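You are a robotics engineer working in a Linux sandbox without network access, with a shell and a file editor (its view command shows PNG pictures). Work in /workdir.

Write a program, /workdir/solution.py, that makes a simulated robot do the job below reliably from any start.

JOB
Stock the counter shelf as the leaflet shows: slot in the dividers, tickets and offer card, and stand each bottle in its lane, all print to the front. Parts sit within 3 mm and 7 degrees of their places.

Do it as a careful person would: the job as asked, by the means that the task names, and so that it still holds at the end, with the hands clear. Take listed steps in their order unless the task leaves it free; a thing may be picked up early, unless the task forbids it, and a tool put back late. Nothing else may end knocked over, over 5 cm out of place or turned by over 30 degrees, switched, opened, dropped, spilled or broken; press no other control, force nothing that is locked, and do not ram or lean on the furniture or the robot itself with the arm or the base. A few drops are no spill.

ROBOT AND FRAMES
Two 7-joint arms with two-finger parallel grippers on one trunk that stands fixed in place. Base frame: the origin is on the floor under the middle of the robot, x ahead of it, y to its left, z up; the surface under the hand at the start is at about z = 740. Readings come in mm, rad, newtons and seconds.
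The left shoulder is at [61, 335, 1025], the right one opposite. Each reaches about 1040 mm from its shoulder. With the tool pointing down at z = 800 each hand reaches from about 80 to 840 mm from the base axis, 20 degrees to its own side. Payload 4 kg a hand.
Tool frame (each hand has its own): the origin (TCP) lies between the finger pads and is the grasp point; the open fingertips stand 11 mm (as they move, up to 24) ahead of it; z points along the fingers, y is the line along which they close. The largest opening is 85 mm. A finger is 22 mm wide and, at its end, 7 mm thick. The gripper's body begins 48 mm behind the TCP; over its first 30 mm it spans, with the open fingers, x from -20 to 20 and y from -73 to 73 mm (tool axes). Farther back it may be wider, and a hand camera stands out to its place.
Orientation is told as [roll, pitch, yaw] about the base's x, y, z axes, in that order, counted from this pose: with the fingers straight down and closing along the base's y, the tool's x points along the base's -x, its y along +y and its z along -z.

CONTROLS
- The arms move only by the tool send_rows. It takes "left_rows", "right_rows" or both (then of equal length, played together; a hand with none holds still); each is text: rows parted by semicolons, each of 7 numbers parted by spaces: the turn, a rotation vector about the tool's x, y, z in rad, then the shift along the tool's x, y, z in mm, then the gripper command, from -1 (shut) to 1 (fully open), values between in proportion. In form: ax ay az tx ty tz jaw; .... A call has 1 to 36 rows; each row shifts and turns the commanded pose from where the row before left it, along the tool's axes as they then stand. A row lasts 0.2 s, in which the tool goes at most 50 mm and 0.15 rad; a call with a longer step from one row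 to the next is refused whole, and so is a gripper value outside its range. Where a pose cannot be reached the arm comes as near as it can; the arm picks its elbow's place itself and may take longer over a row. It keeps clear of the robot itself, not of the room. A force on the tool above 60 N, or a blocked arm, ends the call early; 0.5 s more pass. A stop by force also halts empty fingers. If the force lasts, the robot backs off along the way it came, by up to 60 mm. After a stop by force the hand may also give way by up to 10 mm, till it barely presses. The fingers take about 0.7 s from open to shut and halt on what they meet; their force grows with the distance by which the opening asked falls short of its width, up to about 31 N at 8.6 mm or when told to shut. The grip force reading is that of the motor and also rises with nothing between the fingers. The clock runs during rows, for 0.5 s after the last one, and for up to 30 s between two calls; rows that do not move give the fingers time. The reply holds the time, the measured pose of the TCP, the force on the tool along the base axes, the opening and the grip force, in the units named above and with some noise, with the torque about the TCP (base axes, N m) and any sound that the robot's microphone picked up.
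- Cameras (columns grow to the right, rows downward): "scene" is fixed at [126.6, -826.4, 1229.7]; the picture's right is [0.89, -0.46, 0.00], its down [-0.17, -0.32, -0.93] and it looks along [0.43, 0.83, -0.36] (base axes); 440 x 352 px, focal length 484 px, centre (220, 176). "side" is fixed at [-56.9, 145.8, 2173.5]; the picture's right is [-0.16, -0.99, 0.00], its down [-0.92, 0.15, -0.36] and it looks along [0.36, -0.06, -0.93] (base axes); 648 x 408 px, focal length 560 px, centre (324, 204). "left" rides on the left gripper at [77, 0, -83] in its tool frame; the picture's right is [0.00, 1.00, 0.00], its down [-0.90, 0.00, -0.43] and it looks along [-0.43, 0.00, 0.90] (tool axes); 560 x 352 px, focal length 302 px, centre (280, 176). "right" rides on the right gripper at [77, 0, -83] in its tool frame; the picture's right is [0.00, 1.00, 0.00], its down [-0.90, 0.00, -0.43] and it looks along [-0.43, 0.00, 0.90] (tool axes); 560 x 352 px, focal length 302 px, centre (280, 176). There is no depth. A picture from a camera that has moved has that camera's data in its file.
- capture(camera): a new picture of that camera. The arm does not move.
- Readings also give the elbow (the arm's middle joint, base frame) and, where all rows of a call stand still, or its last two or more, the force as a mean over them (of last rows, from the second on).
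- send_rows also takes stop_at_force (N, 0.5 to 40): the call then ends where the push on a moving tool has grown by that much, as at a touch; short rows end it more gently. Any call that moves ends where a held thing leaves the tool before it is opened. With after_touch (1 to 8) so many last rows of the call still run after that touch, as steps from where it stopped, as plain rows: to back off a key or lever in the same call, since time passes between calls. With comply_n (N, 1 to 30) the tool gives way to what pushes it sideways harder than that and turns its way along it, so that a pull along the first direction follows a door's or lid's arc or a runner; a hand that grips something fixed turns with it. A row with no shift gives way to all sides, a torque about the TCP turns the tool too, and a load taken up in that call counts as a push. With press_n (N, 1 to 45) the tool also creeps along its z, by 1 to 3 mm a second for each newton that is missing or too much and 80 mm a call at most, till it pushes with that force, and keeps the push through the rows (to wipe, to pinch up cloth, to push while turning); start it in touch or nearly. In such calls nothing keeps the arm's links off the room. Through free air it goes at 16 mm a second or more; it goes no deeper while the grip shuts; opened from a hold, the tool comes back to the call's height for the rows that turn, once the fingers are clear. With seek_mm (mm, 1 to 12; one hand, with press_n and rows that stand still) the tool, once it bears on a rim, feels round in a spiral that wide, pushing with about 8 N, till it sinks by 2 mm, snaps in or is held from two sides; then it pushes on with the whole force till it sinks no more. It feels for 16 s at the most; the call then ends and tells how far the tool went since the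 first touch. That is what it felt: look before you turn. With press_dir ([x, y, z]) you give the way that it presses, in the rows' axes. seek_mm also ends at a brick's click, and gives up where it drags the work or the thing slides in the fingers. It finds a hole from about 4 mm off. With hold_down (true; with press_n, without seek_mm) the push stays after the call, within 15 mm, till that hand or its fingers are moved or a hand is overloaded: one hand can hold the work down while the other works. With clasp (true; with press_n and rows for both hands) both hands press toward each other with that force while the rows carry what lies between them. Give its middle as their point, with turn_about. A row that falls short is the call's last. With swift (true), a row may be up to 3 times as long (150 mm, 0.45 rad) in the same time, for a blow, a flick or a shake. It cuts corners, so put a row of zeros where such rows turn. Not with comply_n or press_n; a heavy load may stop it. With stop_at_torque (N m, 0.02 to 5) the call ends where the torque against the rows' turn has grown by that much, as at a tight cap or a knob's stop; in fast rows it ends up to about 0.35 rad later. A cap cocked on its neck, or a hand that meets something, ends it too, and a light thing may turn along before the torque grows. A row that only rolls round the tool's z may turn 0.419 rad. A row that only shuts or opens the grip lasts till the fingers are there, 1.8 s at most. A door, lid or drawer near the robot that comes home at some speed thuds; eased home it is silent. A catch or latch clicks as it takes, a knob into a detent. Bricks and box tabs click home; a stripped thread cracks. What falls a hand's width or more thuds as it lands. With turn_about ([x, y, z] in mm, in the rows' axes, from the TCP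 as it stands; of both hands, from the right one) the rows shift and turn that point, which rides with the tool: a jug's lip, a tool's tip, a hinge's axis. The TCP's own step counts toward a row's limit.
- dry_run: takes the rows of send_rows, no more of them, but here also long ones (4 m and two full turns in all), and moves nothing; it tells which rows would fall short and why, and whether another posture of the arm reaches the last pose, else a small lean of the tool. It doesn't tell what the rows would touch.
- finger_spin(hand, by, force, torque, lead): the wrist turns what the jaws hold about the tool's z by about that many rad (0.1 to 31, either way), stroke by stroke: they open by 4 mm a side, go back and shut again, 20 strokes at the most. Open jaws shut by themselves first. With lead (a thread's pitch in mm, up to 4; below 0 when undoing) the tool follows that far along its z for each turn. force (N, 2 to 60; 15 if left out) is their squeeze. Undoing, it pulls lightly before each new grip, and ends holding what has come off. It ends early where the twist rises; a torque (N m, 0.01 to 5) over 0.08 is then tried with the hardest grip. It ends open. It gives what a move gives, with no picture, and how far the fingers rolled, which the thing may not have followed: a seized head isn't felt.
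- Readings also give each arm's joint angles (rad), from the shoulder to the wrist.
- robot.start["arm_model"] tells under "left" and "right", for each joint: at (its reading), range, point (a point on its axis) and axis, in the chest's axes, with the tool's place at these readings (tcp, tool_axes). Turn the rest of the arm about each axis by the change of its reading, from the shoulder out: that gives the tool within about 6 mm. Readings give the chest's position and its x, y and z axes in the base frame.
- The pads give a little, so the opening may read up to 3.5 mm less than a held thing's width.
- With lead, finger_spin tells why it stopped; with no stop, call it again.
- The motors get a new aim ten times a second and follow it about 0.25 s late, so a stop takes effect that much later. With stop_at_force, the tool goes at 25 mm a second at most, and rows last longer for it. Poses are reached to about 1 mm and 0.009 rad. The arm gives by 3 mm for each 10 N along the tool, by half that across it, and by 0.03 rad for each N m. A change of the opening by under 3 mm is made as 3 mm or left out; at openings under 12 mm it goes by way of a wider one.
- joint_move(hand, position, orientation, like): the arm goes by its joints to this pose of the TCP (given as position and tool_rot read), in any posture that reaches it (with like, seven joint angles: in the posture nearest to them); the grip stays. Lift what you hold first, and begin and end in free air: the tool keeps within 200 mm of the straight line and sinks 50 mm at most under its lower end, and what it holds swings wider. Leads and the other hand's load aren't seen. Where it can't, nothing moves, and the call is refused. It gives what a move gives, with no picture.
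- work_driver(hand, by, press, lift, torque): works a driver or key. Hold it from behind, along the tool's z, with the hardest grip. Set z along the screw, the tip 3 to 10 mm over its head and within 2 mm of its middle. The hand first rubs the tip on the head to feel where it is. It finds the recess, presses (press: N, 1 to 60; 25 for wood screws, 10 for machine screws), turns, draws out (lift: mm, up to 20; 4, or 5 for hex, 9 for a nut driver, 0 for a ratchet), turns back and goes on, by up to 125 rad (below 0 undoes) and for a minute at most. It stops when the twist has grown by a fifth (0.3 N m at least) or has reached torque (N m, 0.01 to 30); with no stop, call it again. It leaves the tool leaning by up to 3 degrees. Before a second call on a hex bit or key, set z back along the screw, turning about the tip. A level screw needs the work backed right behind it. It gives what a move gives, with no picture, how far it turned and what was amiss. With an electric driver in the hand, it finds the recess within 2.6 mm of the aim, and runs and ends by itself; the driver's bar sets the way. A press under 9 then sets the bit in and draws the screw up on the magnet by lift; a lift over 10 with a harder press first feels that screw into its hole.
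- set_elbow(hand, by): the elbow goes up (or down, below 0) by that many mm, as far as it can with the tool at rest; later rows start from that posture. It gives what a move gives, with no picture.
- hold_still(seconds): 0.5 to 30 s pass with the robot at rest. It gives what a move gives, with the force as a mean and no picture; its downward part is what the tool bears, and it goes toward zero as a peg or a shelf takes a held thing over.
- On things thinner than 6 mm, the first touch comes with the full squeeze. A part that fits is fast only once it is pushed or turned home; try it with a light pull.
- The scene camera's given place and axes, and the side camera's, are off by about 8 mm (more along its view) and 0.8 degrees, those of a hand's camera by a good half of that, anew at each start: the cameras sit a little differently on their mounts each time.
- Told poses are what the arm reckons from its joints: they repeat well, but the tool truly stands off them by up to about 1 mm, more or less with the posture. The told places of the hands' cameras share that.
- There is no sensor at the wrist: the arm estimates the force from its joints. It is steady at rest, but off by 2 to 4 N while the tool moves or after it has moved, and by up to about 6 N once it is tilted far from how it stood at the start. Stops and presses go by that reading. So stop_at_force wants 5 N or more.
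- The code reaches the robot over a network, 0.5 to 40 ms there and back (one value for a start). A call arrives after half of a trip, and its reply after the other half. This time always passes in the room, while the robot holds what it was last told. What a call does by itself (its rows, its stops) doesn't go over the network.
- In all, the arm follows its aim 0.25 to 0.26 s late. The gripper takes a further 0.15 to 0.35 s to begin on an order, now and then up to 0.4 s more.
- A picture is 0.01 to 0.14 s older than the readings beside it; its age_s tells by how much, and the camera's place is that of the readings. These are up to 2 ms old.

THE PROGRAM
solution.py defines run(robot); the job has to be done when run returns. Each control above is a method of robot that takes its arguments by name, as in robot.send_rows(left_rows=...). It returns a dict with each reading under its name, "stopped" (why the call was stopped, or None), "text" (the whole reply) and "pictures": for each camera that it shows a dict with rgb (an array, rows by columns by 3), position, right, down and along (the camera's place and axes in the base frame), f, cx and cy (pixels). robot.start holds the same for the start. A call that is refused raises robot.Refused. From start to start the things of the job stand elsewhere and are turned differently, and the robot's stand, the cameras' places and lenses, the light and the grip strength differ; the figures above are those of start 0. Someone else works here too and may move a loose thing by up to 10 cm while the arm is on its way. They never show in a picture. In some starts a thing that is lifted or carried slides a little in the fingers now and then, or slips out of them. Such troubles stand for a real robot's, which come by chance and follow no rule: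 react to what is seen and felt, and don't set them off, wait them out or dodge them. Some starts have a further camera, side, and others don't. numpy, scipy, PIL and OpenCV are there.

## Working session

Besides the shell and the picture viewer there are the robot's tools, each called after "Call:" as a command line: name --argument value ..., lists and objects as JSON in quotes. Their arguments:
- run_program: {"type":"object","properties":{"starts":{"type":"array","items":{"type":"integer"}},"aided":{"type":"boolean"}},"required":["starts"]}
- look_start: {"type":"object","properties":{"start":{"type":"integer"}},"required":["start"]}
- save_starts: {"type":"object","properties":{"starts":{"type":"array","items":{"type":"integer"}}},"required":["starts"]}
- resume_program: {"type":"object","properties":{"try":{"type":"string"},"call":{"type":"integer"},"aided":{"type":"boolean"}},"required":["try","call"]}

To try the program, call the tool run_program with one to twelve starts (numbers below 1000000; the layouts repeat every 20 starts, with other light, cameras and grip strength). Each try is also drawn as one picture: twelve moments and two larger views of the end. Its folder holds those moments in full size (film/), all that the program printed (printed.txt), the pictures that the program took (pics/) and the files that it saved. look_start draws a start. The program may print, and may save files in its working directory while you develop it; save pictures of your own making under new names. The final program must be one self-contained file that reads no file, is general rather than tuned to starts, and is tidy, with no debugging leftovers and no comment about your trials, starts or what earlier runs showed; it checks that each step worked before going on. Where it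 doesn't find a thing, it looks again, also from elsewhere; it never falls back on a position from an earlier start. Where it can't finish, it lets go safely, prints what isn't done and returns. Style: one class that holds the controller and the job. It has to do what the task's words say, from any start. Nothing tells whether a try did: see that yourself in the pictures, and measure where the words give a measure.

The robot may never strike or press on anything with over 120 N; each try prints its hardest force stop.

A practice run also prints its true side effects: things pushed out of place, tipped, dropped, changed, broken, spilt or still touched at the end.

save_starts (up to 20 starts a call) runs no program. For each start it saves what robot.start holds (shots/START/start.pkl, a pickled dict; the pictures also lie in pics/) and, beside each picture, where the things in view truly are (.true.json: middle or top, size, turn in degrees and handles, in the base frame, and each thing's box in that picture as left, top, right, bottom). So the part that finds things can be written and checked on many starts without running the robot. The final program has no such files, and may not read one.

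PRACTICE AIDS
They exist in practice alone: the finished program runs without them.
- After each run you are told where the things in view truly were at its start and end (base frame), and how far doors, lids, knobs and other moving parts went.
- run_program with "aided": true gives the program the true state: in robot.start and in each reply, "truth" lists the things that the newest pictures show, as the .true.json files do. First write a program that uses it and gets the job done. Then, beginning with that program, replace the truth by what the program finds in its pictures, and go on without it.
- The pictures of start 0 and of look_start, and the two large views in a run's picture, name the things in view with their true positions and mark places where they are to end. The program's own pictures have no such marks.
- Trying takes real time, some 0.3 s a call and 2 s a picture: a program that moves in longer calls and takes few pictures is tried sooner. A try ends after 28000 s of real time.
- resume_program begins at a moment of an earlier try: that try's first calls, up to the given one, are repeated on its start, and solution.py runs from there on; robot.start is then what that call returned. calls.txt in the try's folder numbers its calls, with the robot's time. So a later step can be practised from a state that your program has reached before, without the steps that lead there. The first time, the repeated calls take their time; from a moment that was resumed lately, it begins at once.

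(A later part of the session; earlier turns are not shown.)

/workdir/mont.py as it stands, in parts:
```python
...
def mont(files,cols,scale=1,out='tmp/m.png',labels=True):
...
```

```bash
cd /workdir && cat vis.py && cat fitshelf.py && cat kin.py && cat sfm.py && cat mont.py && cat truth.py
```

```text
import numpy as np,cv2
from scipy.spatial.transform import Rotation as Rot
from scipy.ndimage import gaussian_filter1d
from sfm import cam,proj,ray
def rz(a): return Rot.from_euler('z',a,degrees=True).as_matrix()
EDGES=[(a,a|k) for a in range(8) for k in (1,2,4) if not a&k]
BITS=np.array([[a&1,a>>1&1,a>>2&1] for a in range(8)])
def corners(B): return np.where(BITS[None]==1,B[:,None,1::2],B[:,None,0::2])
def cast(o,D,B):
    "nearest box hit: t,index,axis"
    inv=(1/np.where(abs(D)<1e-9,1e-9,D)).astype(np.float32).T
    T=np.full(len(D),1e9,np.float32); I=np.full(len(D),-1); A=np.zeros(len(D),int)
    for k,b in enumerate(B):
        t0=np.float32(b[0::2]-o)[:,None]*inv; t1=np.float32(b[1::2]-o)[:,None]*inv
        lo=np.minimum(t0,t1); n=lo.max(0); hit=np.flatnonzero((n<np.maximum(t0,t1).min(0))&(n>0)&(n<T))
        T[hit]=n[hit]; I[hit]=k; A[hit]=lo[:,hit].argmax(0)
    return T,I,A
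S=np.arange(-4,4.01,.25)
def match(img,c,R,t,B,col,bg,rng,mask=None,spacing=6,use=None):
    "returns box idx, edge corner pair, fraction, measured uv, normal, weight"
    o=R.T@(c[0]-t); K=corners(B); out=[]
    for k in (range(len(B)) if use is None else use):
        W=K[k]@R.T+t
        if ((W-c[0])@c[1][2]).min()<20: continue
        U=proj(c,W)
        for a,b in EDGES:
            L=np.linalg.norm(U[b]-U[a]); n=int(min(L/spacing+.4,120))
            if n:
                f=(np.arange(n)+.5)/n; d=(U[b]-U[a])/L
                out.append(np.c_[np.tile([k,a,b,-d[1],d[0]],(n,1)),f])
    out=np.concatenate(out); k,a,b=out[:,:3].astype(int).T; N=out[:,3:5]; f=out[:,5:]
    P=K[k,a]*(1-f)+K[k,b]*f; U=proj(c,P@R.T+t); m=4+rng
    ok=(U[:,0]>m)&(U[:,0]<559-m)&(U[:,1]>m)&(U[:,1]<351-m)
    if mask is not None: ok[ok]=~mask[U[ok,1].astype(int),U[ok,0].astype(int)]
    ok[ok]=cast(o,P[ok]-o,B)[0]>.997
    k,a,b,N,f,U=k[ok],a[ok],b[ok],N[ok],f[ok],U[ok]
    T,I,A=cast(o,ray(c,U[:,None]+N[:,None]*(S+.125)[:,None]).reshape(-1,3)@R,B)
    syn=np.where((I>=0)[:,None],col[I,A],bg).reshape(len(U),len(S),3)
    ok=(abs(syn[:,15]-syn[:,16]).max(1)>18)&~np.isnan(syn).any((1,2))
    k,a,b,N,f,U,syn=k[ok],a[ok],b[ok],N[ok],f[ok],U[ok],syn[ok]
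    w=np.exp(-.5*(S[:-1]+.125)**2/2.2**2)[:,None]
    g=gaussian_filter1d(np.diff(syn,axis=1),3.2,axis=1)  # at S[:-1]+.25
    s=np.arange(-4-rng,4+rng+.01,.25)+.125
    Tn=N[:,::-1]*[1,-1]
    obs=0
    for j in (-2,-1,0,1,2):
        Q=(U[:,None]+N[:,None]*s[:,None]+Tn[:,None]*j*.8).astype(np.float32)
        obs=obs+cv2.remap(img,Q[...,0],Q[...,1],cv2.INTER_CUBIC,borderMode=cv2.BORDER_REPLICATE)/5
    h=gaussian_filter1d(np.diff(obs,axis=1),1.5,axis=1)
    Wd=np.lib.stride_tricks.sliding_window_view(h,g.shape[1],axis=1)
    num=np.einsum('nsck,nkc->ns',Wd,g*w); gg=(g*g*w).sum((1,2))[:,None]
    hh=np.einsum('nsck,k->ns',Wd**2,w[:,0])
    ncc=num/np.sqrt(gg*(hh+.05*gg+3))
    j=ncc.argmax(1); jj=np.clip(j,1,ncc.shape[1]-2); r=np.arange(len(j))
    y0,y1,y2=ncc[r,jj-1],ncc[r,jj],ncc[r,jj+1]
    sh=(jj+.5*(y0-y2)/np.minimum(y0-2*y1+y2,-1e-6))*.25-rng
    ok=(j==jj)&(y1>.6)
    wt=np.clip((y1-.5)/.4,0,1)*np.clip(np.sqrt(hh[r,jj])/15,0,1)
    return k[ok],a[ok],b[ok],f[ok],(U+N*sh[:,None])[ok],N[ok],wt[ok],len(ok)
def fmask():
    m=np.zeros((352,560),np.uint8)
    P=np.array([[0,335],[60,318],[105,268],[138,226],[170,224],[182,265],[178,290],[150,352],[0,352]])
    cv2.fillPoly(m,[P,P*[-1,1]+[559,0]],1)
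    return cv2.dilate(m,np.ones((25,25),np.uint8))>0
def draw(img,c,R,t,B,z=3,colr=(0,0,255)):
    im=cv2.resize(img[:,:,::-1],None,fx=z,fy=z,interpolation=cv2.INTER_CUBIC)
    o=R.T@(c[0]-t); K=corners(B); P=[]
    for k in K:
        for a,b in EDGES:
            f=np.linspace(0,1,int(np.linalg.norm(k[a]-k[b]))+2)[:,None]; P.append(k[a]*(1-f)+k[b]*f)
    P=np.concatenate(P); P=P[cast(o,P-o,B)[0]>.997]
    for u in (proj(c,P@R.T+t)+.5)*z-.5:
        if 0<=u[0]<560*z-1 and 0<=u[1]<352*z-1: im[int(u[1]+.5),int(u[0]+.5)]=colr
    return im
from vis import *
import pickle,sys
from scipy.optimize import least_squares
from mont import mont
np.set_printoptions(precision=2,suppress=True,linewidth=160)
D0=dict(base=4,wall=3,xf=-46,xb=47,hw=48,hf=24,pitch=67.6,hx=-67,hl=32,hwid=4.3,ht=16,slot=1.4,sl=28.6,ch=2.4,
  ribo=4,ribi=2.4,ribd=5,ribb=40,ribf=24,px=66.5,pw=5.5,pl=52.5,pz=154,pslot=1.4,pch=2.6,psl=48.3,postw=12,postf=62,postb=70,Y=173,Xf=-74,Xb=74,top=174)
DARK=np.array([[62,70,82],[62,70,82],[98,108,124]]); WHITE=np.array([[160,158,152],[160,158,152],[235,232,226]]); BLACK=np.full((3,3),30); GREY=np.array([[90,88,86],[90,88,86],[185,182,178]])
def shelf(d):
    g=type('d',(),d); B=[]
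    add=lambda c,*b:B.append((b,c))
    add(DARK,g.Xf,g.Xb,-g.Y,g.Y,0,g.base)
    add(DARK,g.xf,g.xf+g.wall,-g.Y+g.wall,g.Y-g.wall,g.base,g.hf); add(DARK,g.xb-g.wall,g.xb,-g.Y+g.wall,g.Y-g.wall,g.base,g.hw)
    add(DARK,g.xf,g.xb,-g.Y,-g.Y+g.wall,g.base,g.hw); add(DARK,g.xf,g.xb,g.Y-g.wall,g.Y,g.base,g.hw)
    add(DARK,g.postf,g.postb,-g.postw,g.postw,g.base,g.pz)
    def holder(x,y,w,l,z0,z1,s,ch,sl):
        add(WHITE,x-w,x-ch,y-l,y+l,z0,z1); add(WHITE,x+ch,x+w,y-l,y+l,z0,z1)
        add(GREY,x-ch,x-s,y-l,y+l,z0,z1-1.2); add(GREY,x+s,x+ch,y-l,y+l,z0,z1-1.2)
        add(WHITE,x-s,x+s,y-l,y-sl-.6,z0,z1); add(WHITE,x-s,x+s,y+sl+.6,y+l,z0,z1)
        add(BLACK,x-s,x+s,y-sl-.6,y+sl+.6,z0+.1,z0+2)
    for i in range(5): holder(g.hx,(2-i)*g.pitch,g.hwid,g.hl,g.base,g.ht,g.slot,g.ch,g.sl)
    holder(g.px,0,g.pw,g.pl,g.pz,g.top,g.pslot,g.pch,g.psl)
    for i in range(4):
        y=(1.5-i)*g.pitch
        for a,b in ((y-g.ribo,y-g.ribi),(y+g.ribi,y+g.ribo)):
            add(DARK,g.xf+g.wall,g.xf+g.wall+g.ribd,a,b,g.base,g.ribf); add(DARK,g.xb-g.wall-g.ribd,g.xb-g.wall,a,b,g.base,g.ribb)
    return np.array([b for b,c in B],float),np.array([c for b,c in B],float)
BG=np.array([190,180,160.])
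def gn(res,x,it=3,eps=1e-3):
    for _ in range(it):
        r=res(x); J=np.array([(res(x+eps*e)-r)/eps for e in np.eye(len(x))]).T
        x=x-np.linalg.solve(J.T@J,J.T@r)
    return x
if __name__=='__main__':
    SH=pickle.load(open('runs/004_start11/shots.pkl','rb')); x0,_=pickle.load(open('runs/004_start11/cams.pkl','rb'))
    n=len(SH); H=[int(s['hand']=='right') for s in SH]; keys=list(D0); d0=np.array([D0[k] for k in keys],float)
    x=np.r_[x0[:12],np.zeros(6*n),503,23,740,3,d0]; xp=x.copy(); xp[:12]=0
    sig=np.r_[np.tile([5,5,5,8,8,8],2),np.tile([.4,.4,.4,.7,.7,.7],n),2,2,.3,1,np.full(len(d0),1.5)]
    for k in ('Y','Xf','Xb','top'): sig[16+6*n+keys.index(k)]=.15
    FM=fmask()
    def unpack(x):
        C=[cam(s,x[6*H[i]:6*H[i]+6],x[12+6*i:18+6*i]) for i,s in enumerate(SH)]; p=x[12+6*n:16+6*n]
        return C,rz(p[3]),p[:3],shelf(dict(zip(keys,x[16+6*n:])))
    for rng in (5,4,3,2,1.5,1.5):
        C,R,t,(B,col)=unpack(x)
        M=[match(s['rgb'].astype(np.float32),C[i],R,t,B,col,BG,rng,FM) for i,s in enumerate(SH)]
        def raw(x):
            C,R,t,(B,col)=unpack(x); K=corners(B)
            return np.concatenate([((proj(C[i],(K[k,a]*(1-f)+K[k,b]*f)@R.T+t)-U)*N).sum(1) for i,(k,a,b,f,U,N,w,_) in enumerate(M)])
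        w0=np.concatenate([m[6] for m in M])
        r=raw(x); J=np.array([(raw(x+1e-3*e)-r)/1e-3 for e in np.eye(len(x))]).T; dx=np.zeros(len(x))
        for it in range(8):
            w=w0/(1+((r+J@dx)/(rng*.3))**2)/1.5**2
            dx=np.linalg.solve(J.T@(J*w[:,None])+np.diag(1/sig**2),-J.T@(w*r)-(x-xp)/sig**2)
        x=x+dx; print(rng,len(r),sum(m[7] for m in M),np.median(abs(r+J@dx)),x[:12],x[12+6*n:16+6*n],x[12:12+6*n].reshape(-1,6).std(0))
    D={k:round(float(v),2) for k,v in zip(keys,x[16+6*n:])}; print(D)
    C,R,t,(B,col)=unpack(x); pickle.dump((C,R,t,D,x),open('runs/004_start11/fit.pkl','wb'))
    print(x[12:12+6*n].reshape(-1,6))
    mont([draw(SH[i]['rgb'],C[i],R,t,B) for i in (11,4)],1,1,'tmp/m1.png')
import numpy as np,pickle
from scipy.spatial.transform import Rotation as Rot
def rodr(a,t):
    K=np.array([[0,-a[2],a[1]],[a[2],0,-a[0]],[-a[1],a[0],0]])
    return np.eye(3)+np.sin(t)*K+(1-np.cos(t))*K@K
def fk(m,q):
    R=np.eye(3); p=np.zeros(3); P=[];A=[]
    for a,c,d in zip(np.array(m['axis']),np.array(m['point']),np.array(q)-m['at']):
        a=a/np.linalg.norm(a)
        P.append(R@c+p);A.append(R@a)
        Q=rodr(a,d); p=p+R@(c-Q@c); R=R@Q
    return R@np.array(m['tcp'])+p, R@np.array(m['tool_axes']).T, np.array(P),np.array(A)
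if __name__=='__main__':
    np.set_printoptions(precision=3,suppress=True,linewidth=150)
    for s in (0,1,5):
        d=pickle.load(open(f'shots/{s}/start.pkl','rb'))
        for h in ('left','right'):
            m=d['arm_model'][h]
            p,R,P,A=fk(m,np.zeros(7))
            print(s,h,p,R.T.ravel()); 
            if s==0: print(np.c_[P,A])
import numpy as np,cv2,pickle,sys
from scipy.spatial.transform import Rotation as Rot
from scipy.optimize import least_squares
from scipy.sparse import lil_matrix
np.set_printoptions(precision=2,suppress=True,linewidth=160)
def cam(s,he=np.zeros(6),d=np.zeros(6)):
    R=np.array([s['right'],s['down'],s['along']]); u,_,v=np.linalg.svd(R); R=u@v
    p=s['position']+R.T@he[:3]+d[:3]
    R=Rot.from_rotvec(-he[3:]*1e-3).as_matrix()@R@Rot.from_rotvec(-d[3:]*1e-3).as_matrix()
    return p,R,s['f'],np.array([s['cx']-.5,s['cy']-.5])
def proj(c,P):
    X=(P-c[0])@c[1].T
    return X[...,:2]/X[...,2:]*c[2]+c[3]
def ray(c,uv):
    uv=np.asarray(uv,float); d=np.concatenate([(uv-c[3])/c[2],np.ones(uv.shape[:-1]+(1,))],-1)@c[1]
    return d/np.linalg.norm(d,axis=-1,keepdims=True)
def tri(p1,d1,p2,d2):
    b=p2-p1; c=(d1*d2).sum(-1); e=(d1*b).sum(-1); f=(d2*b).sum(-1)
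    t=(e-c*f)/(1-c*c+1e-9); u=(c*e-f)/(1-c*c+1e-9)
    A=p1+d1*t[...,None]; B=p2+d2*u[...,None]
    return (A+B)/2,np.linalg.norm(A-B,axis=-1),t,u,c
def calibrate(S,keep=lambda X:np.ones(len(X),bool),verbose=True):
    sift=cv2.SIFT_create(contrastThreshold=0.02,enable_precise_upscale=True); F=[]
    for s in S:
        m=np.full((352,560),255,np.uint8); m[222:,:190]=0; m[222:,370:]=0
        k,d=sift.detectAndCompute(cv2.cvtColor(s['rgb'],cv2.COLOR_RGB2GRAY),m)
        F.append((np.array([x.pt for x in k]),d))
    C=[cam(s) for s in S]; M=[]; bf=cv2.BFMatcher()
    for i in range(len(S)):
        for j in range(i):
            m=[a for a,b in bf.knnMatch(F[i][1],F[j][1],k=2) if a.distance<.7*b.distance]
            if len(m)<5: continue
            a=F[i][0][[x.queryIdx for x in m]]; b=F[j][0][[x.trainIdx for x in m]]
            X,g,t,u,c=tri(C[i][0],ray(C[i],a),C[j][0],ray(C[j],b))
            ok=(g<14)&(t>60)&(u>60)&(t<700)&(X[:,2]>720)&(c<.995)&keep(X)
            if ok.sum()>=5: M.append((i,j,a[ok][:60],b[ok][:60]))
    H=np.array([s['hand']=='right' for s in S]).astype(int)
    def cams(x): return [cam(s,x[6*H[i]:6*H[i]+6],x[12+6*i:18+6*i]) for i,s in enumerate(S)]
    def res(x):
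        C=cams(x); r=[]
        for i,j,a,b in M:
            d1=ray(C[i],a); d2=ray(C[j],b); n=np.cross(d1,d2); n/=np.linalg.norm(n,axis=1)[:,None]
            X,g,t,u,c=tri(C[i][0],d1,C[j][0],d2)
            e=(n@(C[j][0]-C[i][0]))/np.hypot(t,u)*301/.3
            r.append(np.sign(e)*np.sqrt(np.log1p(e*e)*2))
        r.append(x[:12]/np.tile([4,4,4,8,8,8],2)); r.append(x[12:]/np.tile([.4,.4,.4,1,1,1],len(S)))
        return np.concatenate(r)
    n=12+6*len(S); N=sum(len(m[2]) for m in M); sp=lil_matrix((N+n,n)); k=0
    for i,j,a,b in M:
        sp[k:k+len(a),:12]=1; sp[k:k+len(a),12+6*i:18+6*i]=1; sp[k:k+len(a),12+6*j:18+6*j]=1; k+=len(a)
    for i in range(n): sp[N+i,i]=1
    x=np.zeros(n)
    x[:12]=least_squares(lambda y:res(np.r_[y,x[12:]]),x[:12],max_nfev=30).x
    o=least_squares(res,x,jac_sparsity=sp,max_nfev=30); x=o.x
    if verbose: print(N,len(M),'he',x[:12].reshape(2,6),'dev rms',x[12:].reshape(-1,6).std(0),'med',np.median(abs(o.fun[:N])))
    return x,cams(x)
if __name__=='__main__':
    S=pickle.load(open(sys.argv[1]+'/shots.pkl','rb'))
    x,C=calibrate(S); pickle.dump((x,C),open(sys.argv[1]+'/cams.pkl','wb'))
import sys,cv2,numpy as np
def mont(files,cols,scale=1,out='tmp/m.png',labels=True):
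    ims=[]
    for f in files:
        im=cv2.imread(f) if isinstance(f,str) else f
        if scale!=1: im=cv2.resize(im,None,fx=scale,fy=scale,interpolation=cv2.INTER_CUBIC if scale>1 else cv2.INTER_AREA)
        if labels and isinstance(f,str): cv2.putText(im,f[-28:],(3,12),0,0.4,(0,0,255),1)
        ims.append(im)
    h=max(i.shape[0] for i in ims); w=max(i.shape[1] for i in ims)
    rows=(len(ims)+cols-1)//cols
    M=np.zeros((rows*h,cols*w,3),np.uint8)
    for k,i in enumerate(ims):
        M[k//cols*h:k//cols*h+i.shape[0],k%cols*w:k%cols*w+i.shape[1]]=i
    cv2.imwrite(out,M)
if __name__=='__main__':
    mont(sys.argv[3:],int(sys.argv[1]),float(sys.argv[2]))
import json,glob
def truth(s):
    out={}
    for f in glob.glob(f'shots/{s}/pics/*.true.json'):
        for t in json.load(open(f))['things']:
            out[(t['name'],tuple(t['centre']))]=t
    return [out[k] for k in sorted(out)]
if __name__=='__main__':
    import pickle
    for s in range(20):
        d=pickle.load(open(f'shots/{s}/start.pkl','rb'))
        print('==',s,d['left_position'],d['right_position'],d['chest position'],list(d['pictures']), d['pictures']['left']['f'],d['pictures']['right']['f'])
        last=None
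        for t in truth(s):
            if t['name']!=last: print('\n ' if last else ' ',t['name'],t['size'],end=': '); last=t['name']
            print([int(v) for v in t['centre']],int(t['yaw']),t['tilt'] or '',end='; ')
        print()
```

View /workdir/start0/pics/000_scene.png

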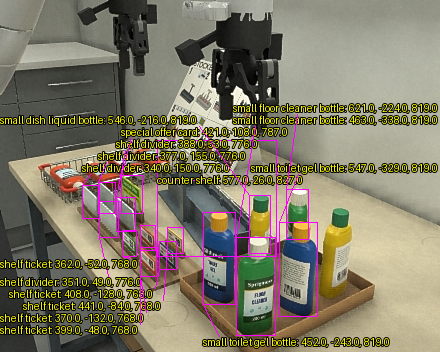

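```bash
cd /workdir && python truth.py | cut -c1-260 | head -150; cat fitrack.py | head -40
```

```text
== 0 [443.6, 121.9, 1071.3] [478.6, -256.9, 1047.6] [-0.2, 0.2, 1024.9] ['scene', 'right', 'left', 'side'] 301.6 301.6
  counter shelf [346.0, 148.0, 174.0]: [577, 26, 827] 85 ; 
  shelf divider [84.0, 3.0, 56.0]: [340, 150, 776] -84 ; [351, 49, 776] -84 ; [377, 155, 776] -84 ; [388, 53, 776] -84 ; 
  shelf ticket [56.0, 2.0, 40.0]: [362, -52, 768] -84 ; [370, -132, 768] -84 ; [399, -48, 768] -84 ; [408, -128, 768] -84 ; [441, -84, 768] -84 ; 
  small dish liquid bottle [56.0, 33.0, 150.0]: [546, -216, 819] -130 ; 
  small floor cleaner bottle [56.0, 33.0, 150.0]: [463, -338, 819] -9 ; [621, -224, 819] -119 ; 
  small toilet gel bottle [56.0, 33.0, 150.0]: [452, -243, 819] -64 ; [547, -329, 819] 116 ; 
  special offer card [95.0, 2.0, 78.0]: [421, 108, 787] -84 ; 
== 1 [431.4, 158.6, 1059.3] [466.9, -278.6, 1088.0] [0.0, -0.0, 1024.8] ['scene', 'right', 'left', 'side'] 301.6 301.6
  counter shelf [346.0, 148.0, 174.0]: [620, 19, 827] -94 ; 
  shelf divider [84.0, 3.0, 56.0]: [429, 91, 776] -96 ; [440, 192, 776] -96 ; [466, 86, 776] -96 ; [478, 188, 776] -96 ; 
  shelf ticket [56.0, 2.0, 40.0]: [409, -90, 768] -96 ; [418, -11, 768] -96 ; [447, -95, 768] -96 ; [455, -15, 768] -96 ; [489, -59, 768] -96 ; 
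  small dish liquid bottle [56.0, 33.0, 150.0]: [569, -234, 819] 37 ; 
  small floor cleaner bottle [56.0, 33.0, 150.0]: [480, -326, 819] -18 ; [665, -232, 819] -146 ; 
  small toilet gel bottle [56.0, 33.0, 150.0]: [484, -230, 819] -73 ; [582, -335, 819] -103 ; 
  special offer card [95.0, 2.0, 78.0]: [510, 133, 787] -96 ; 
== 2 [519.6, 161.4, 992.0] [466.5, -279.4, 1077.6] [0.2, -0.0, 1024.8] ['scene', 'right', 'left', 'side'] 301.6 301.6
  counter shelf [346.0, 148.0, 174.0]: [596, 27, 827] -85 ; 
  shelf divider [84.0, 3.0, 56.0]: [381, 161, 776] -88 ; [384, 59, 776] -88 ; [419, 162, 776] -88 ; [422, 60, 776] -88 ; 
  shelf ticket [56.0, 2.0, 40.0]: [387, -43, 768] -88 ; [389, -123, 768] -88 ; [425, -42, 768] -88 ; [427, -122, 768] -88 ; [464, -81, 768] -88 ; 
  small dish liquid bottle [56.0, 33.0, 150.0]: [549, -241, 819] 41 ; 
  small floor cleaner bottle [56.0, 33.0, 150.0]: [466, -338, 819] -14 ; [634, -240, 819] -124 ; 
  small toilet gel bottle [56.0, 33.0, 150.0]: [449, -236, 819] -24 ; [551, -337, 819] 111 ; 
  special offer card [95.0, 2.0, 78.0]: [458, 112, 787] -88 ; 
== 3 [541.8, 41.9, 1072.9] [435.9, -324.2, 1088.9] [0.0, -0.0, 1024.9] ['scene', 'right', 'left', 'side'] 301.6 301.6
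  counter shelf [346.0, 148.0, 174.0]: [519, -35, 827] -77 ; 
  shelf divider [84.0, 3.0, 56.0]: [303, 84, 776] -86 ; [310, -18, 776] -86 ; [341, 87, 776] -86 ; [348, -15, 776] -86 ; 
  shelf ticket [56.0, 2.0, 40.0]: [323, -199, 768] -86 ; [355, -117, 768] -86 ; [361, -196, 768] -86 ; [396, -154, 768] -86 ; 
  small dish liquid bottle [56.0, 33.0, 150.0]: [455, -310, 819] -140 ; [560, -425, 819] -168 ; 
  small floor cleaner bottle [56.0, 33.0, 150.0]: [396, -450, 819] 86 ; [556, -329, 819] -123 ; 
  small toilet gel bottle [56.0, 33.0, 150.0]: [386, -336, 819] -68 ; [475, -428, 819] 112 ; 
  special offer card [95.0, 2.0, 78.0]: [382, 39, 787] -86 ; 
== 4 [449.1, 98.3, 1063.6] [530.6, -334.2, 993.5] [0.2, 0.2, 1025.0] ['scene', 'right', 'left', 'side'] 301.6 301.6
  counter shelf [346.0, 148.0, 174.0]: [528, 38, 827] -94 ; 
  shelf divider [84.0, 3.0, 56.0]: [334, 60, 776] -100 ; [351, 160, 776] -100 ; [371, 53, 776] -100 ; [389, 154, 776] -100 ; 
  shelf ticket [56.0, 2.0, 40.0]: [302, -119, 768] -100 ; [316, -41, 768] -100 ; [340, -126, 768] -100 ; [353, -47, 768] -100 ; [384, -93, 768] -100 ; 
  small dish liquid bottle [56.0, 33.0, 150.0]: [451, -261, 819] 38 ; 
  small floor cleaner bottle [56.0, 33.0, 150.0]: [363, -355, 819] -17 ; [536, -264, 819] -127 ; 
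  small toilet gel bottle [56.0, 33.0, 150.0]: [366, -259, 819] -72 ; [448, -357, 819] 108 ; 
  special offer card [95.0, 2.0, 78.0]: [417, 97, 787] -100 ; 
== 5 [542.8, 21.7, 1076.8] [449.8, -436.5, 1052.3] [-0.1, -0.1, 1024.9] ['scene', 'right', 'left', 'side'] 301.6 301.6
  counter shelf [346.0, 148.0, 174.0]: [559, -101, 827] -103 ; 
  shelf divider [84.0, 3.0, 56.0]: [345, -59, 776] -95 ; [355, 43, 776] -95 ; [383, -63, 776] -95 ; [392, 39, 776] -95 ; 
  shelf ticket [56.0, 2.0, 40.0]: [328, -240, 768] -95 ; [335, -161, 768] -95 ; [366, -244, 768] -95 ; [373, -164, 768] -95 ; [407, -208, 768] -95 ; 
  small dish liquid bottle [56.0, 33.0, 150.0]: [480, -360, 819] -158 ; 
  small floor cleaner bottle [56.0, 33.0, 150.0]: [402, -482, 819] -14 ; [570, -382, 819] -124 ; 
  small toilet gel bottle [56.0, 33.0, 150.0]: [400, -386, 819] -69 ; [487, -480, 819] 111 ; 
  special offer card [95.0, 2.0, 78.0]: [425, -15, 787] -95 ; 
== 6 [505.6, 198.0, 1031.5] [461.5, -287.3, 1085.9] [0.2, -0.0, 1024.8] ['scene', 'right', 'left', 'side'] 301.6 301.6
  counter shelf [346.0, 148.0, 174.0]: [631, 41, 827] -87 ; 
  shelf divider [84.0, 3.0, 56.0]: [407, 127, 776] -83 ; [419, 26, 776] -83 ; [445, 131, 776] -83 ; [457, 30, 776] -83 ; 
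  shelf ticket [56.0, 2.0, 40.0]: [431, -76, 768] -83 ; [441, -155, 768] -83 ; [469, -71, 768] -83 ; [478, -151, 768] -83 ; [511, -107, 768] -83 ; 
  small dish liquid bottle [56.0, 33.0, 150.0]: [612, -271, 819] 54 ; 
  small floor cleaner bottle [56.0, 33.0, 150.0]: [551, -384, 819] -1 ; [694, -251, 819] -111 ; 
  small toilet gel bottle [56.0, 33.0, 150.0]: [529, -291, 819] -56 ; [634, -364, 819] 124 ; 
  special offer card [95.0, 2.0, 78.0]: [489, 85, 787] -83 ; 
== 7 [528.1, 128.5, 1012.5] [486.4, -243.1, 1031.2] [-0.1, -0.0, 1024.7] ['scene', 'right', 'left', 'side'] 301.6 301.6
  counter shelf [346.0, 148.0, 174.0]: [548, 54, 827] -90 ; 
  shelf divider [84.0, 3.0, 56.0]: [340, 172, 776] -88 ; [343, 70, 776] -88 ; [378, 173, 776] -88 ; [381, 71, 776] -88 ; 
  shelf ticket [56.0, 2.0, 40.0]: [346, -32, 768] -88 ; [348, -112, 768] -88 ; [383, -31, 768] -88 ; [386, -111, 768] -88 ; [423, -70, 768] -88 ; 
  small dish liquid bottle [56.0, 33.0, 150.0]: [514, -222, 819] 71 ; 
  small floor cleaner bottle [56.0, 33.0, 150.0]: [440, -341, 819] -14 ; [607, -241, 819] -124 ; 
  small toilet gel bottle [56.0, 33.0, 150.0]: [437, -245, 819] -69 ; [525, -339, 819] 111 ; 
  special offer card [95.0, 2.0, 78.0]: [417, 123, 787] -88 ; 
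== 8 [513.9, 176.5, 1026.3] [546.0, -403.8, 1041.7] [0.1, 0.2, 1024.8] ['scene', 'right', 'left', 'side'] 301.6 301.6
  counter shelf [346.0, 148.0, 174.0]: [551, -21, 827] -95 ; 
  shelf divider [84.0, 3.0, 56.0]: [336, 45, 776] -93 ; [342, 147, 776] -93 ; [374, 43, 776] -93 ; [380, 144, 776] -93 ; 
  shelf ticket [56.0, 2.0, 40.0]: [326, -137, 768] -93 ; [330, -57, 768] -93 ; [364, -139, 768] -93 ; [368, -59, 768] -93 ; [404, -101, 768] -93 ; 
  small dish liquid bottle [56.0, 33.0, 150.0]: [490, -248, 819] 10 ; 
  small floor cleaner bottle [56.0, 33.0, 150.0]: [395, -354, 819] -18 ; [569, -267, 819] -128 ; 
  small toilet gel bottle [56.0, 33.0, 150.0]: [402, -242, 819] 39 ; [472, -367, 819] -14 ; 
  special offer card [95.0, 2.0, 78.0]: [415, 91, 787] -93 ; 
== 9 [427.9, 168.6, 1069.9] [424.3, -175.0, 1085.4] [-0.1, -0.2, 1024.9] ['scene', 'right', 'left', 'side'] 301.6 301.6
  counter shelf [346.0, 148.0, 174.0]: [647, 17, 827] -97 ; 
  shelf divider [84.0, 3.0, 56.0]: [447, 75, 776] -95 ; [457, 176, 776] -95 ; [485, 71, 776] -95 ; [495, 173, 776] -95 ; 
  shelf ticket [56.0, 2.0, 40.0]: [430, -106, 768] -95 ; [438, -27, 768] -95 ; [468, -110, 768] -95 ; [475, -30, 768] -95 ; [509, -74, 768] -95 ; 
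  small dish liquid bottle [56.0, 33.0, 150.0]: [597, -255, 819] 36 ; 
  small floor cleaner bottle [56.0, 33.0, 150.0]: [506, -345, 819] -19 ; [682, -260, 819] -129 ; 
  small toilet gel bottle [56.0, 33.0, 150.0]: [512, -249, 819] -74 ; [592, -333, 819] 6 ; 
  special offer card [95.0, 2.0, 78.0]: [528, 118, 787] -95 ; 
== 10 [444.4, 117.5, 1052.7] [504.4, -204.6, 1048.9] [0.2, -0.0, 1024.8] ['scene', 'right', 'left', 'side'] 301.6 301.6
  counter shelf [346.0, 148.0, 174.0]: [506, 52, 827] -84 ; 
  shelf divider [84.0, 3.0, 56.0]: [287, 143, 776] -81 ; [302, 42, 776] -81 ; [324, 149, 776] -81 ; [340, 48, 776] -81 ; 
  shelf ticket [56.0, 2.0, 40.0]: [318, -58, 768] -81 ; [330, -137, 768] -81 ; [356, -53, 768] -81 ; [368, -132, 768] -81 ; [399, -86, 768] -81 ; 
  small dish liquid bottle [56.0, 33.0, 150.0]: [503, -253, 819] 51 ; 
  small floor cleaner bottle [56.0, 33.0, 150.0]: [432, -350, 819] -26 ; [586, -237, 819] -114 ; 
  small toilet gel bottle [56.0, 33.0, 150.0]: [419, -270, 819] -59 ; [521, -348, 819] 121 ; 
  special offer card [95.0, 2.0, 78.0]: [370, 104, 787] -81 ; 
== 11 [448.1, 105.0, 1095.1] [479.6, -256.5, 997.0] [0.2, 0.2, 1024.7] ['scene', 'right', 'left', 'side'] 301.6 301.6
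  counter shelf [346.0, 148.0, 174.0]: [503, 23, 827] -87 ; 
  shelf divider [84.0, 3.0, 56.0]: [306, 137, 776] -87 ; [311, 35, 776] -87 ; [344, 138, 776] -87 ; [349, 37, 776] -87 ; 
  shelf ticket [56.0, 2.0, 40.0]: [316, -67, 768] -87 ; [320, -147, 768] -87 ; [354, -65, 768] -87 ; [358, -145, 768] -87 ; [394, -104, 768] -87 ; 
  small dish liquid bottle [56.0, 33.0, 150.0]: [499, -256, 819] 45 ; 
  small floor cleaner bottle [56.0, 33.0, 150.0]: [413, -369, 819] 11 ; [584, -249, 819] -120 ; 
  small toilet gel bottle [56.0, 33.0, 150.0]: [414, -263, 819] -65 ; [507, -351, 819] 115 ; 
  special offer card [95.0, 2.0, 78.0]: [385, 89, 787] -87 ; 
== 12 [373.6, 38.6, 1023.8] [490.5, -390.8, 1034.7] [-0.1, 0.2, 1024.7] ['scene', 'right', 'left', 'side'] 301.6 301.6
  counter shelf [346.0, 148.0, 174.0]: [576, -69, 827] -88 ; 
  shelf divider [84.0, 3.0, 56.0]: [374, 18, 776] -96 ; [385, 119, 776] -96 ; [412, 14, 776] -96 ; [423, 115, 776] -96 ; 
  shelf ticket [56.0, 2.0, 40.0]: [355, -163, 768] -96 ; [364, -84, 768] -96 ; [393, -167, 768] -96 ; [402, -88, 768] -96 ; [435, -132, 768] -96 ; 
  small dish liquid bottle [56.0, 33.0, 150.0]: [509, -315, 819] 37 ; 
  small floor cleaner bottle [56.0, 33.0, 150.0]: [419, -407, 819] -18 ; [589, -328, 819] 56 ; 
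  small toilet gel bottle [56.0, 33.0, 150.0]: [424, -311, 819] -73 ; [504, -411, 819] 107 ; 
  special offer card [95.0, 2.0, 78.0]: [455, 60, 787] -96 ; 
== 13 [451.9, 83.3, 1039.6] [454.3, -299.9, 1070.9] [0.1, 0.0, 1024.8] ['scene', 'right', 'left', 'side'] 301.6 301.6
  counter shelf [346.0, 148.0, 174.0]: [519, -15, 827] -101 ; 
  shelf divider [84.0, 3.0, 56.0]: [331, 55, 776] -97 ; [343, 156, 776] -97 ; [368, 51, 776] -97 ; [380, 152, 776] -97 ; 
  shelf ticket [56.0, 2.0, 40.0]: [310, -126, 768] -97 ; [319, -46, 768] -97 ; [347, -130, 768] -97 ; [357, -51, 768] -97 ; [390, -95, 768] -97 ; 
  small dish liquid bottle [56.0, 33.0, 150.0]: [466, -274, 819] 38 ; 
  small floor cleaner bottle [56.0, 33.0, 150.0]: [380, -382, 819] -29 ; [551, -277, 819] -127 ; 
  small toilet gel bottle [56.0, 33.0, 150.0]: [381, -271, 819] -72 ; [461, -357, 819] -81 ; 
  special offer card [95.0, 2.0, 78.0]: [412, 97, 787] -97 ; 
== 14 [502.3, 207.4, 1003.1] [498.3, -217.4, 1060.6] [0.0, 0.0, 1024.9] ['scene', 'right', 'left', 'side'] 301.6 301.6
  counter shelf [346.0, 148.0, 174.0]: [557, 57, 827] -80 ; 
  shelf divider [84.0, 3.0, 56.0]: [332, 202, 776] -89 ; [334, 100, 776] -89 ; [370, 203, 776] -89 ; [372, 101, 776] -89 ; 
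  shelf ticket [56.0, 2.0, 40.0]: [337, -2, 768] -89 ; [338, -82, 768] -89 ; [375, -1, 768] -89 ; [376, -81, 768] -89 ; [413, -41, 768] -89 ; 
  small dish liquid bottle [56.0, 33.0, 150.0]: [507, -215, 819] 46 ; 
  small floor cleaner bottle [56.0, 33.0, 150.0]: [432, -300, 819] 156 ; [592, -207, 819] -119 ; 
  small toilet gel bottle [56.0, 33.0, 150.0]: [428, -210, 819] 79 ; [517, -311, 819] 116 ; 
  special offer card [95.0, 2.0, 78.0]: [409, 152, 787] -89 ; 
== 15 [530.4, 118.0, 1011.8] [493.7, -227.2, 1059.8] [-0.1, 0.0, 1024.8] ['scene', 'right', 'left', 'side'] 301.6 301.6
  counter shelf [346.0, 148.0, 174.0]: [502, 32, 827] -96 ; 
  shelf divider [84.0, 3.0, 56.0]: [293, 64, 776] -95 ; [302, 166, 776] -95 ; [331, 61, 776] -95 ; [339, 163, 776] -95 ; 
  shelf ticket [56.0, 2.0, 40.0]: [279, -117, 768] -95 ; [285, -37, 768] -95 ; [317, -120, 768] -95 ; [323, -40, 768] -95 ; [358, -83, 768] -95 ; 
  small dish liquid bottle [56.0, 33.0, 150.0]: [431, -274, 819] -6 ; 
  small floor cleaner bottle [56.0, 33.0, 150.0]: [326, -349, 819] -23 ; [517, -287, 819] 73 ; 
  small toilet gel bottle [56.0, 33.0, 150.0]: [331, -263, 819] 175 ; [410, -360, 819] 102 ; 
  special offer card [95.0, 2.0, 78.0]: [373, 109, 787] -95 ; 
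== 16 [419.7, 187.6, 1094.8] [401.8, -223.3, 1099.8] [0.1, 0.2, 1024.8] ['scene', 'right', 'left', 'side'] 301.6 301.6
  counter shelf [346.0, 148.0, 174.0]: [634, 38, 827] -84 ; 
  shelf divider [84.0, 3.0, 56.0]: [414, 179, 776] -89 ; [416, 77, 776] -89 ; [452, 180, 776] -89 ; [454, 78, 776] -89 ; 
  shelf ticket [56.0, 2.0, 40.0]: [418, -25, 768] -89 ; [420, -105, 768] -89 ; [456, -24, 768] -89 ; [458, -104, 768] -89 ; [495, -63, 768] -89 ; 
  small dish liquid bottle [56.0, 33.0, 150.0]: [594, -230, 819] 42 ; 
  small floor cleaner bottle [56.0, 33.0, 150.0]: [513, -329, 819] -13 ; [679, -227, 819] -123 ; 
  small toilet gel bottle [56.0, 33.0, 150.0]: [511, -220, 819] 99 ; [615, -319, 819] 108 ; 
  special offer card [95.0, 2.0, 78.0]: [491, 130, 787] -89 ; 
== 17 [489.7, 235.0, 1038.2] [493.9, -226.3, 997.3] [0.0, 0.0, 1024.8] ['scene', 'right', 'left', 'side'] 301.6 301.6
  counter shelf [346.0, 148.0, 174.0]: [477, 80, 827] -97 ; 
  shelf divider [84.0, 3.0, 56.0]: [262, 223, 776] -88 ; [265, 121, 776] -88 ; [300, 224, 776] -88 ; [303, 122, 776] -88 ; 
  shelf ticket [56.0, 2.0, 40.0]: [268, 19, 768] -88 ; [271, -61, 768] -88 ; [306, 20, 768] -88 ; [309, -60, 768] -88 ; [346, -19, 768] -88 ; 
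  small dish liquid bottle [56.0, 33.0, 150.0]: [418, -182, 819] 41 ; 
  small floor cleaner bottle [56.0, 33.0, 150.0]: [337, -292, 819] 22 ; [503, -181, 819] -124 ; 
  small toilet gel bottle [56.0, 33.0, 150.0]: [333, -183, 819] -69 ; [419, -278, 819] 111 ; 
  special offer card [95.0, 2.0, 78.0]: [340, 174, 787] -88 ; 
== 18 [519.2, 158.8, 1020.0] [493.0, -229.3, 1066.1] [-0.2, -0.2, 1024.7] ['scene', 'right', 'left', 'side'] 301.6 301.6
  counter shelf [346.0, 148.0, 174.0]: [637, 32, 827] -88 ; 
  shelf divider [84.0, 3.0, 56.0]: [437, 139, 776] -87 ; [442, 37, 776] -87 ; [475, 141, 776] -87 ; [480, 39, 776] -87 ; 
  shelf ticket [56.0, 2.0, 40.0]: [447, -65, 768] -87 ; [451, -145, 768] -87 ; [485, -63, 768] -87 ; [489, -143, 768] -87 ; [525, -101, 768] -87 ; 
  small dish liquid bottle [56.0, 33.0, 150.0]: [621, -275, 819] 50 ; 
  small floor cleaner bottle [56.0, 33.0, 150.0]: [554, -384, 819] -5 ; [705, -260, 819] -115 ; 
from vis import *
import pickle
from mont import mont
from fitshelf import BG
np.set_printoptions(precision=2,suppress=True,linewidth=160)
D0=dict(bx=54,by=187,bt=8,row=38,y1=139,y2=37,y3=-65,y4=-145,y5=-105,y6=88,ht=20,hc=24,wd=5.3,wt=4.8,ld=46,lt=32,lc=52,dt=1.5,tt=1,ct=1,dl=42,tl=28,cl=47.5,dh=64,th=48,ch=86,x0=0)
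def tone(c,side=.7): c=np.array(c,float); return np.array([c*side,c*side,c])
WOOD=tone([150,120,88],.62); BOARD=tone([135,108,80],.7)
def rack(d):
    g=type('d',(),d); B=[]
    add=lambda c,*b:B.append((b,c))
    add(BOARD,-g.bx+g.x0,g.bx+g.x0,-g.by,g.by,0,g.bt)
    for x,y,kind,c in [(-1,g.y1,'d',0),(0,g.y1,'d',0),(-1,g.y2,'d',0),(0,g.y2,'d',0),(-1,g.y3,'t',[50,140,70]),(0,g.y3,'t',[220,80,55]),(-1,g.y4,'t',[220,80,55]),(0,g.y4,'t',[50,80,170]),(1,g.y5,'t',[215,185,50]),(1,g.y6,'c',[200,210,60])]:
        x*=g.row
        w,l,h,t,L,H={'d':(g.wd,g.ld,g.ht,g.dt,g.dl,g.dh),'t':(g.wt,g.lt,g.ht,g.tt,g.tl,g.th),'c':(g.wt,g.lc,g.hc,g.ct,g.cl,g.ch)}[kind]
        add(WOOD,x-w,x-t-1.4,y-l,y+l,g.bt,h); add(WOOD,x+t+1.4,x+w,y-l,y+l,g.bt,h); add(tone([70,55,40]),x-t-1.4,x+t+1.4,y-l,y+l,g.bt,h-1.5)
        add(tone(c or [195,203,208]),x-t,x+t,y-L,y+L,g.bt,H)
    return np.array([b for b,c in B],float),np.array([c for b,c in B],float)
if __name__=='__main__':
    SH=pickle.load(open('runs/005_start11/shots.pkl','rb'))[12:24]+pickle.load(open('runs/004_start11/shots.pkl','rb'))[2:8]; he=pickle.load(open('runs/004_start11/fit.pkl','rb'))[4][:6]
    n=len(SH); keys=list(D0); d0=np.array([D0[k] for k in keys],float)
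    x=np.r_[np.zeros(6*n),348.3,-.5,740,3.2,d0]; xp=x.copy()
    sig=np.r_[np.tile([.3,.3,.3,.5,.5,.5],n),2,2,.1,1,np.full(len(d0),1.5)]; sig[6*n+4+keys.index('y3')]=.01
    FM=fmask()
    def unpack(x):
        C=[cam(s,he,x[6*i:6+6*i]) for i,s in enumerate(SH)]; p=x[6*n:4+6*n]
        return C,rz(p[3]),p[:3],rack(dict(zip(keys,x[4+6*n:])))
    for rng in (4,3,2,1.5,1.5):
        C,R,t,(B,col)=unpack(x)
        M=[match(s['rgb'].astype(np.float32),C[i],R,t,B,col,BG,rng,FM) for i,s in enumerate(SH)]
        def raw(x):
            C,R,t,(B,col)=unpack(x); K=corners(B)
            return np.concatenate([((proj(C[i],(K[k,a]*(1-f)+K[k,b]*f)@R.T+t)-U)*N).sum(1) for i,(k,a,b,f,U,N,w,_) in enumerate(M)])
        w0=np.concatenate([m[6] for m in M])
        r=raw(x); J=np.array([(raw(x+1e-3*e)-r)/1e-3 for e in np.eye(len(x))]).T; dx=np.zeros(len(x))
        for it in range(8):
            w=w0/(1+((r+J@dx)/(rng*.3))**2)/1.5**2
            dx=np.linalg.solve(J.T@(J*w[:,None])+np.diag(1/sig**2),-J.T@(w*r)-(x-xp)/sig**2)
        x=x+dx; print(rng,len(r),sum(m[7] for m in M),np.median(abs(r+J@dx)),x[6*n:4+6*n],x[:6*n].reshape(-1,6).std(0))
    D={k:round(float(v),2) for k,v in zip(keys,x[4+6*n:])}; print(D)
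```

```bash
cd /workdir && python -c "
import pickle,cv2,numpy as np
from mont import mont
S=pickle.load(open('runs/005_start11/shots.pkl','rb'))
for i,s in enumerate(S): print(i,s['hand'],np.round(s['position']),np.round(s['along'],2))
mont([S[i]['rgb'][:,:,::-1].copy() for i in (0,5,7,30,32,35)],2,1.3,'tmp/m.png')
"
```

```text
0 left [545. 240. 914.] [ 0.8  0.  -0.6]
1 left [566. 238. 890.] [ 0.82  0.02 -0.57]
2 left [570. 247. 894.] [ 0.8  -0.04 -0.6 ]
3 left [573. 231. 898.] [ 0.78  0.06 -0.63]
4 left [560. 332. 902.] [ 0.8   0.02 -0.6 ]
5 left [ 298.  340. 1104.] [ 0.43  0.   -0.9 ]
6 left [ 402.  340. 1083.] [ 0.18  0.   -0.98]
7 left [ 369.  250. 1031.] [ 0.3  0.3 -0.9]
8 left [ 459.  213. 1030.] [ 0.    0.43 -0.9 ]
9 left [460. 141. 926.] [-0.    0.77 -0.63]
10 left [ 587.  339. 1030.] [-0.43  0.   -0.9 ]
11 left [557. 340. 967.] [-0.43 -0.   -0.9 ]
12 left [ 505.  460. 1029.] [-0.15 -0.41 -0.9 ]
13 left [ 204.   -0. 1058.] [ 0.43  0.   -0.9 ]
14 left [ 246.  -81. 1032.] [ 0.33  0.27 -0.9 ]
15 left [ 346. -128. 1029.] [-0.01  0.43 -0.9 ]
16 left [ 434.  -91. 1030.] [-0.3  0.3 -0.9]
17 left [ 472.   -0. 1031.] [-0.43  0.   -0.9 ]
18 left [324.   8. 953.] [-0.    0.43 -0.9 ]
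19 left [ 330. -176.  933.] [-0.    0.43 -0.9 ]
20 left [304.  80. 952.] [ 0.43  0.   -0.9 ]
21 left [ 275. -112.  932.] [ 0.43  0.07 -0.9 ]
22 left [ 193. -107.  905.] [ 0.82  0.04 -0.57]
23 left [192.  74. 914.] [ 0.82  0.04 -0.57]
24 left [ 601.  -18. 1041.] [ 0.72 -0.   -0.7 ]
25 left [ 600.  -19. 1042.] [ 0.71 -0.   -0.7 ]
26 left [ 601.  -20. 1042.] [ 0.71  0.   -0.7 ]
27 left [ 600.  -19. 1040.] [ 0.72  0.   -0.7 ]
28 left [ 601.  -20. 1042.] [ 0.71 -0.   -0.7 ]
29 left [ 601.  -20. 1041.] [ 0.71  0.   -0.7 ]
30 right [ 359. -310. 1128.] [ 0.43 -0.   -0.9 ]
31 right [ 473. -308. 1129.] [ 0.09 -0.   -1.  ]
32 right [ 437. -200. 1102.] [ 0.21 -0.37 -0.9 ]
33 right [ 565. -199. 1101.] [-0.22 -0.37 -0.9 ]
34 right [ 627. -311. 1102.] [-0.43 -0.   -0.9 ]
35 right [ 563. -422. 1101.] [-0.22  0.37 -0.9 ]
36 right [ 484. -232. 1034.] [-0.39 -0.18 -0.9 ]
37 right [ 383. -193. 1012.] [ 0.18 -0.39 -0.9 ]
38 right [ 400. -294. 1014.] [ 0.08 -0.43 -0.9 ]
39 right [ 351. -326. 1013.] [ 0.36 -0.24 -0.9 ]
40 right [ 446. -201. 1013.] [ 0.31 -0.31 -0.9 ]
41 right [ 261. -312.  972.] [ 0.83 -0.04 -0.56]
```

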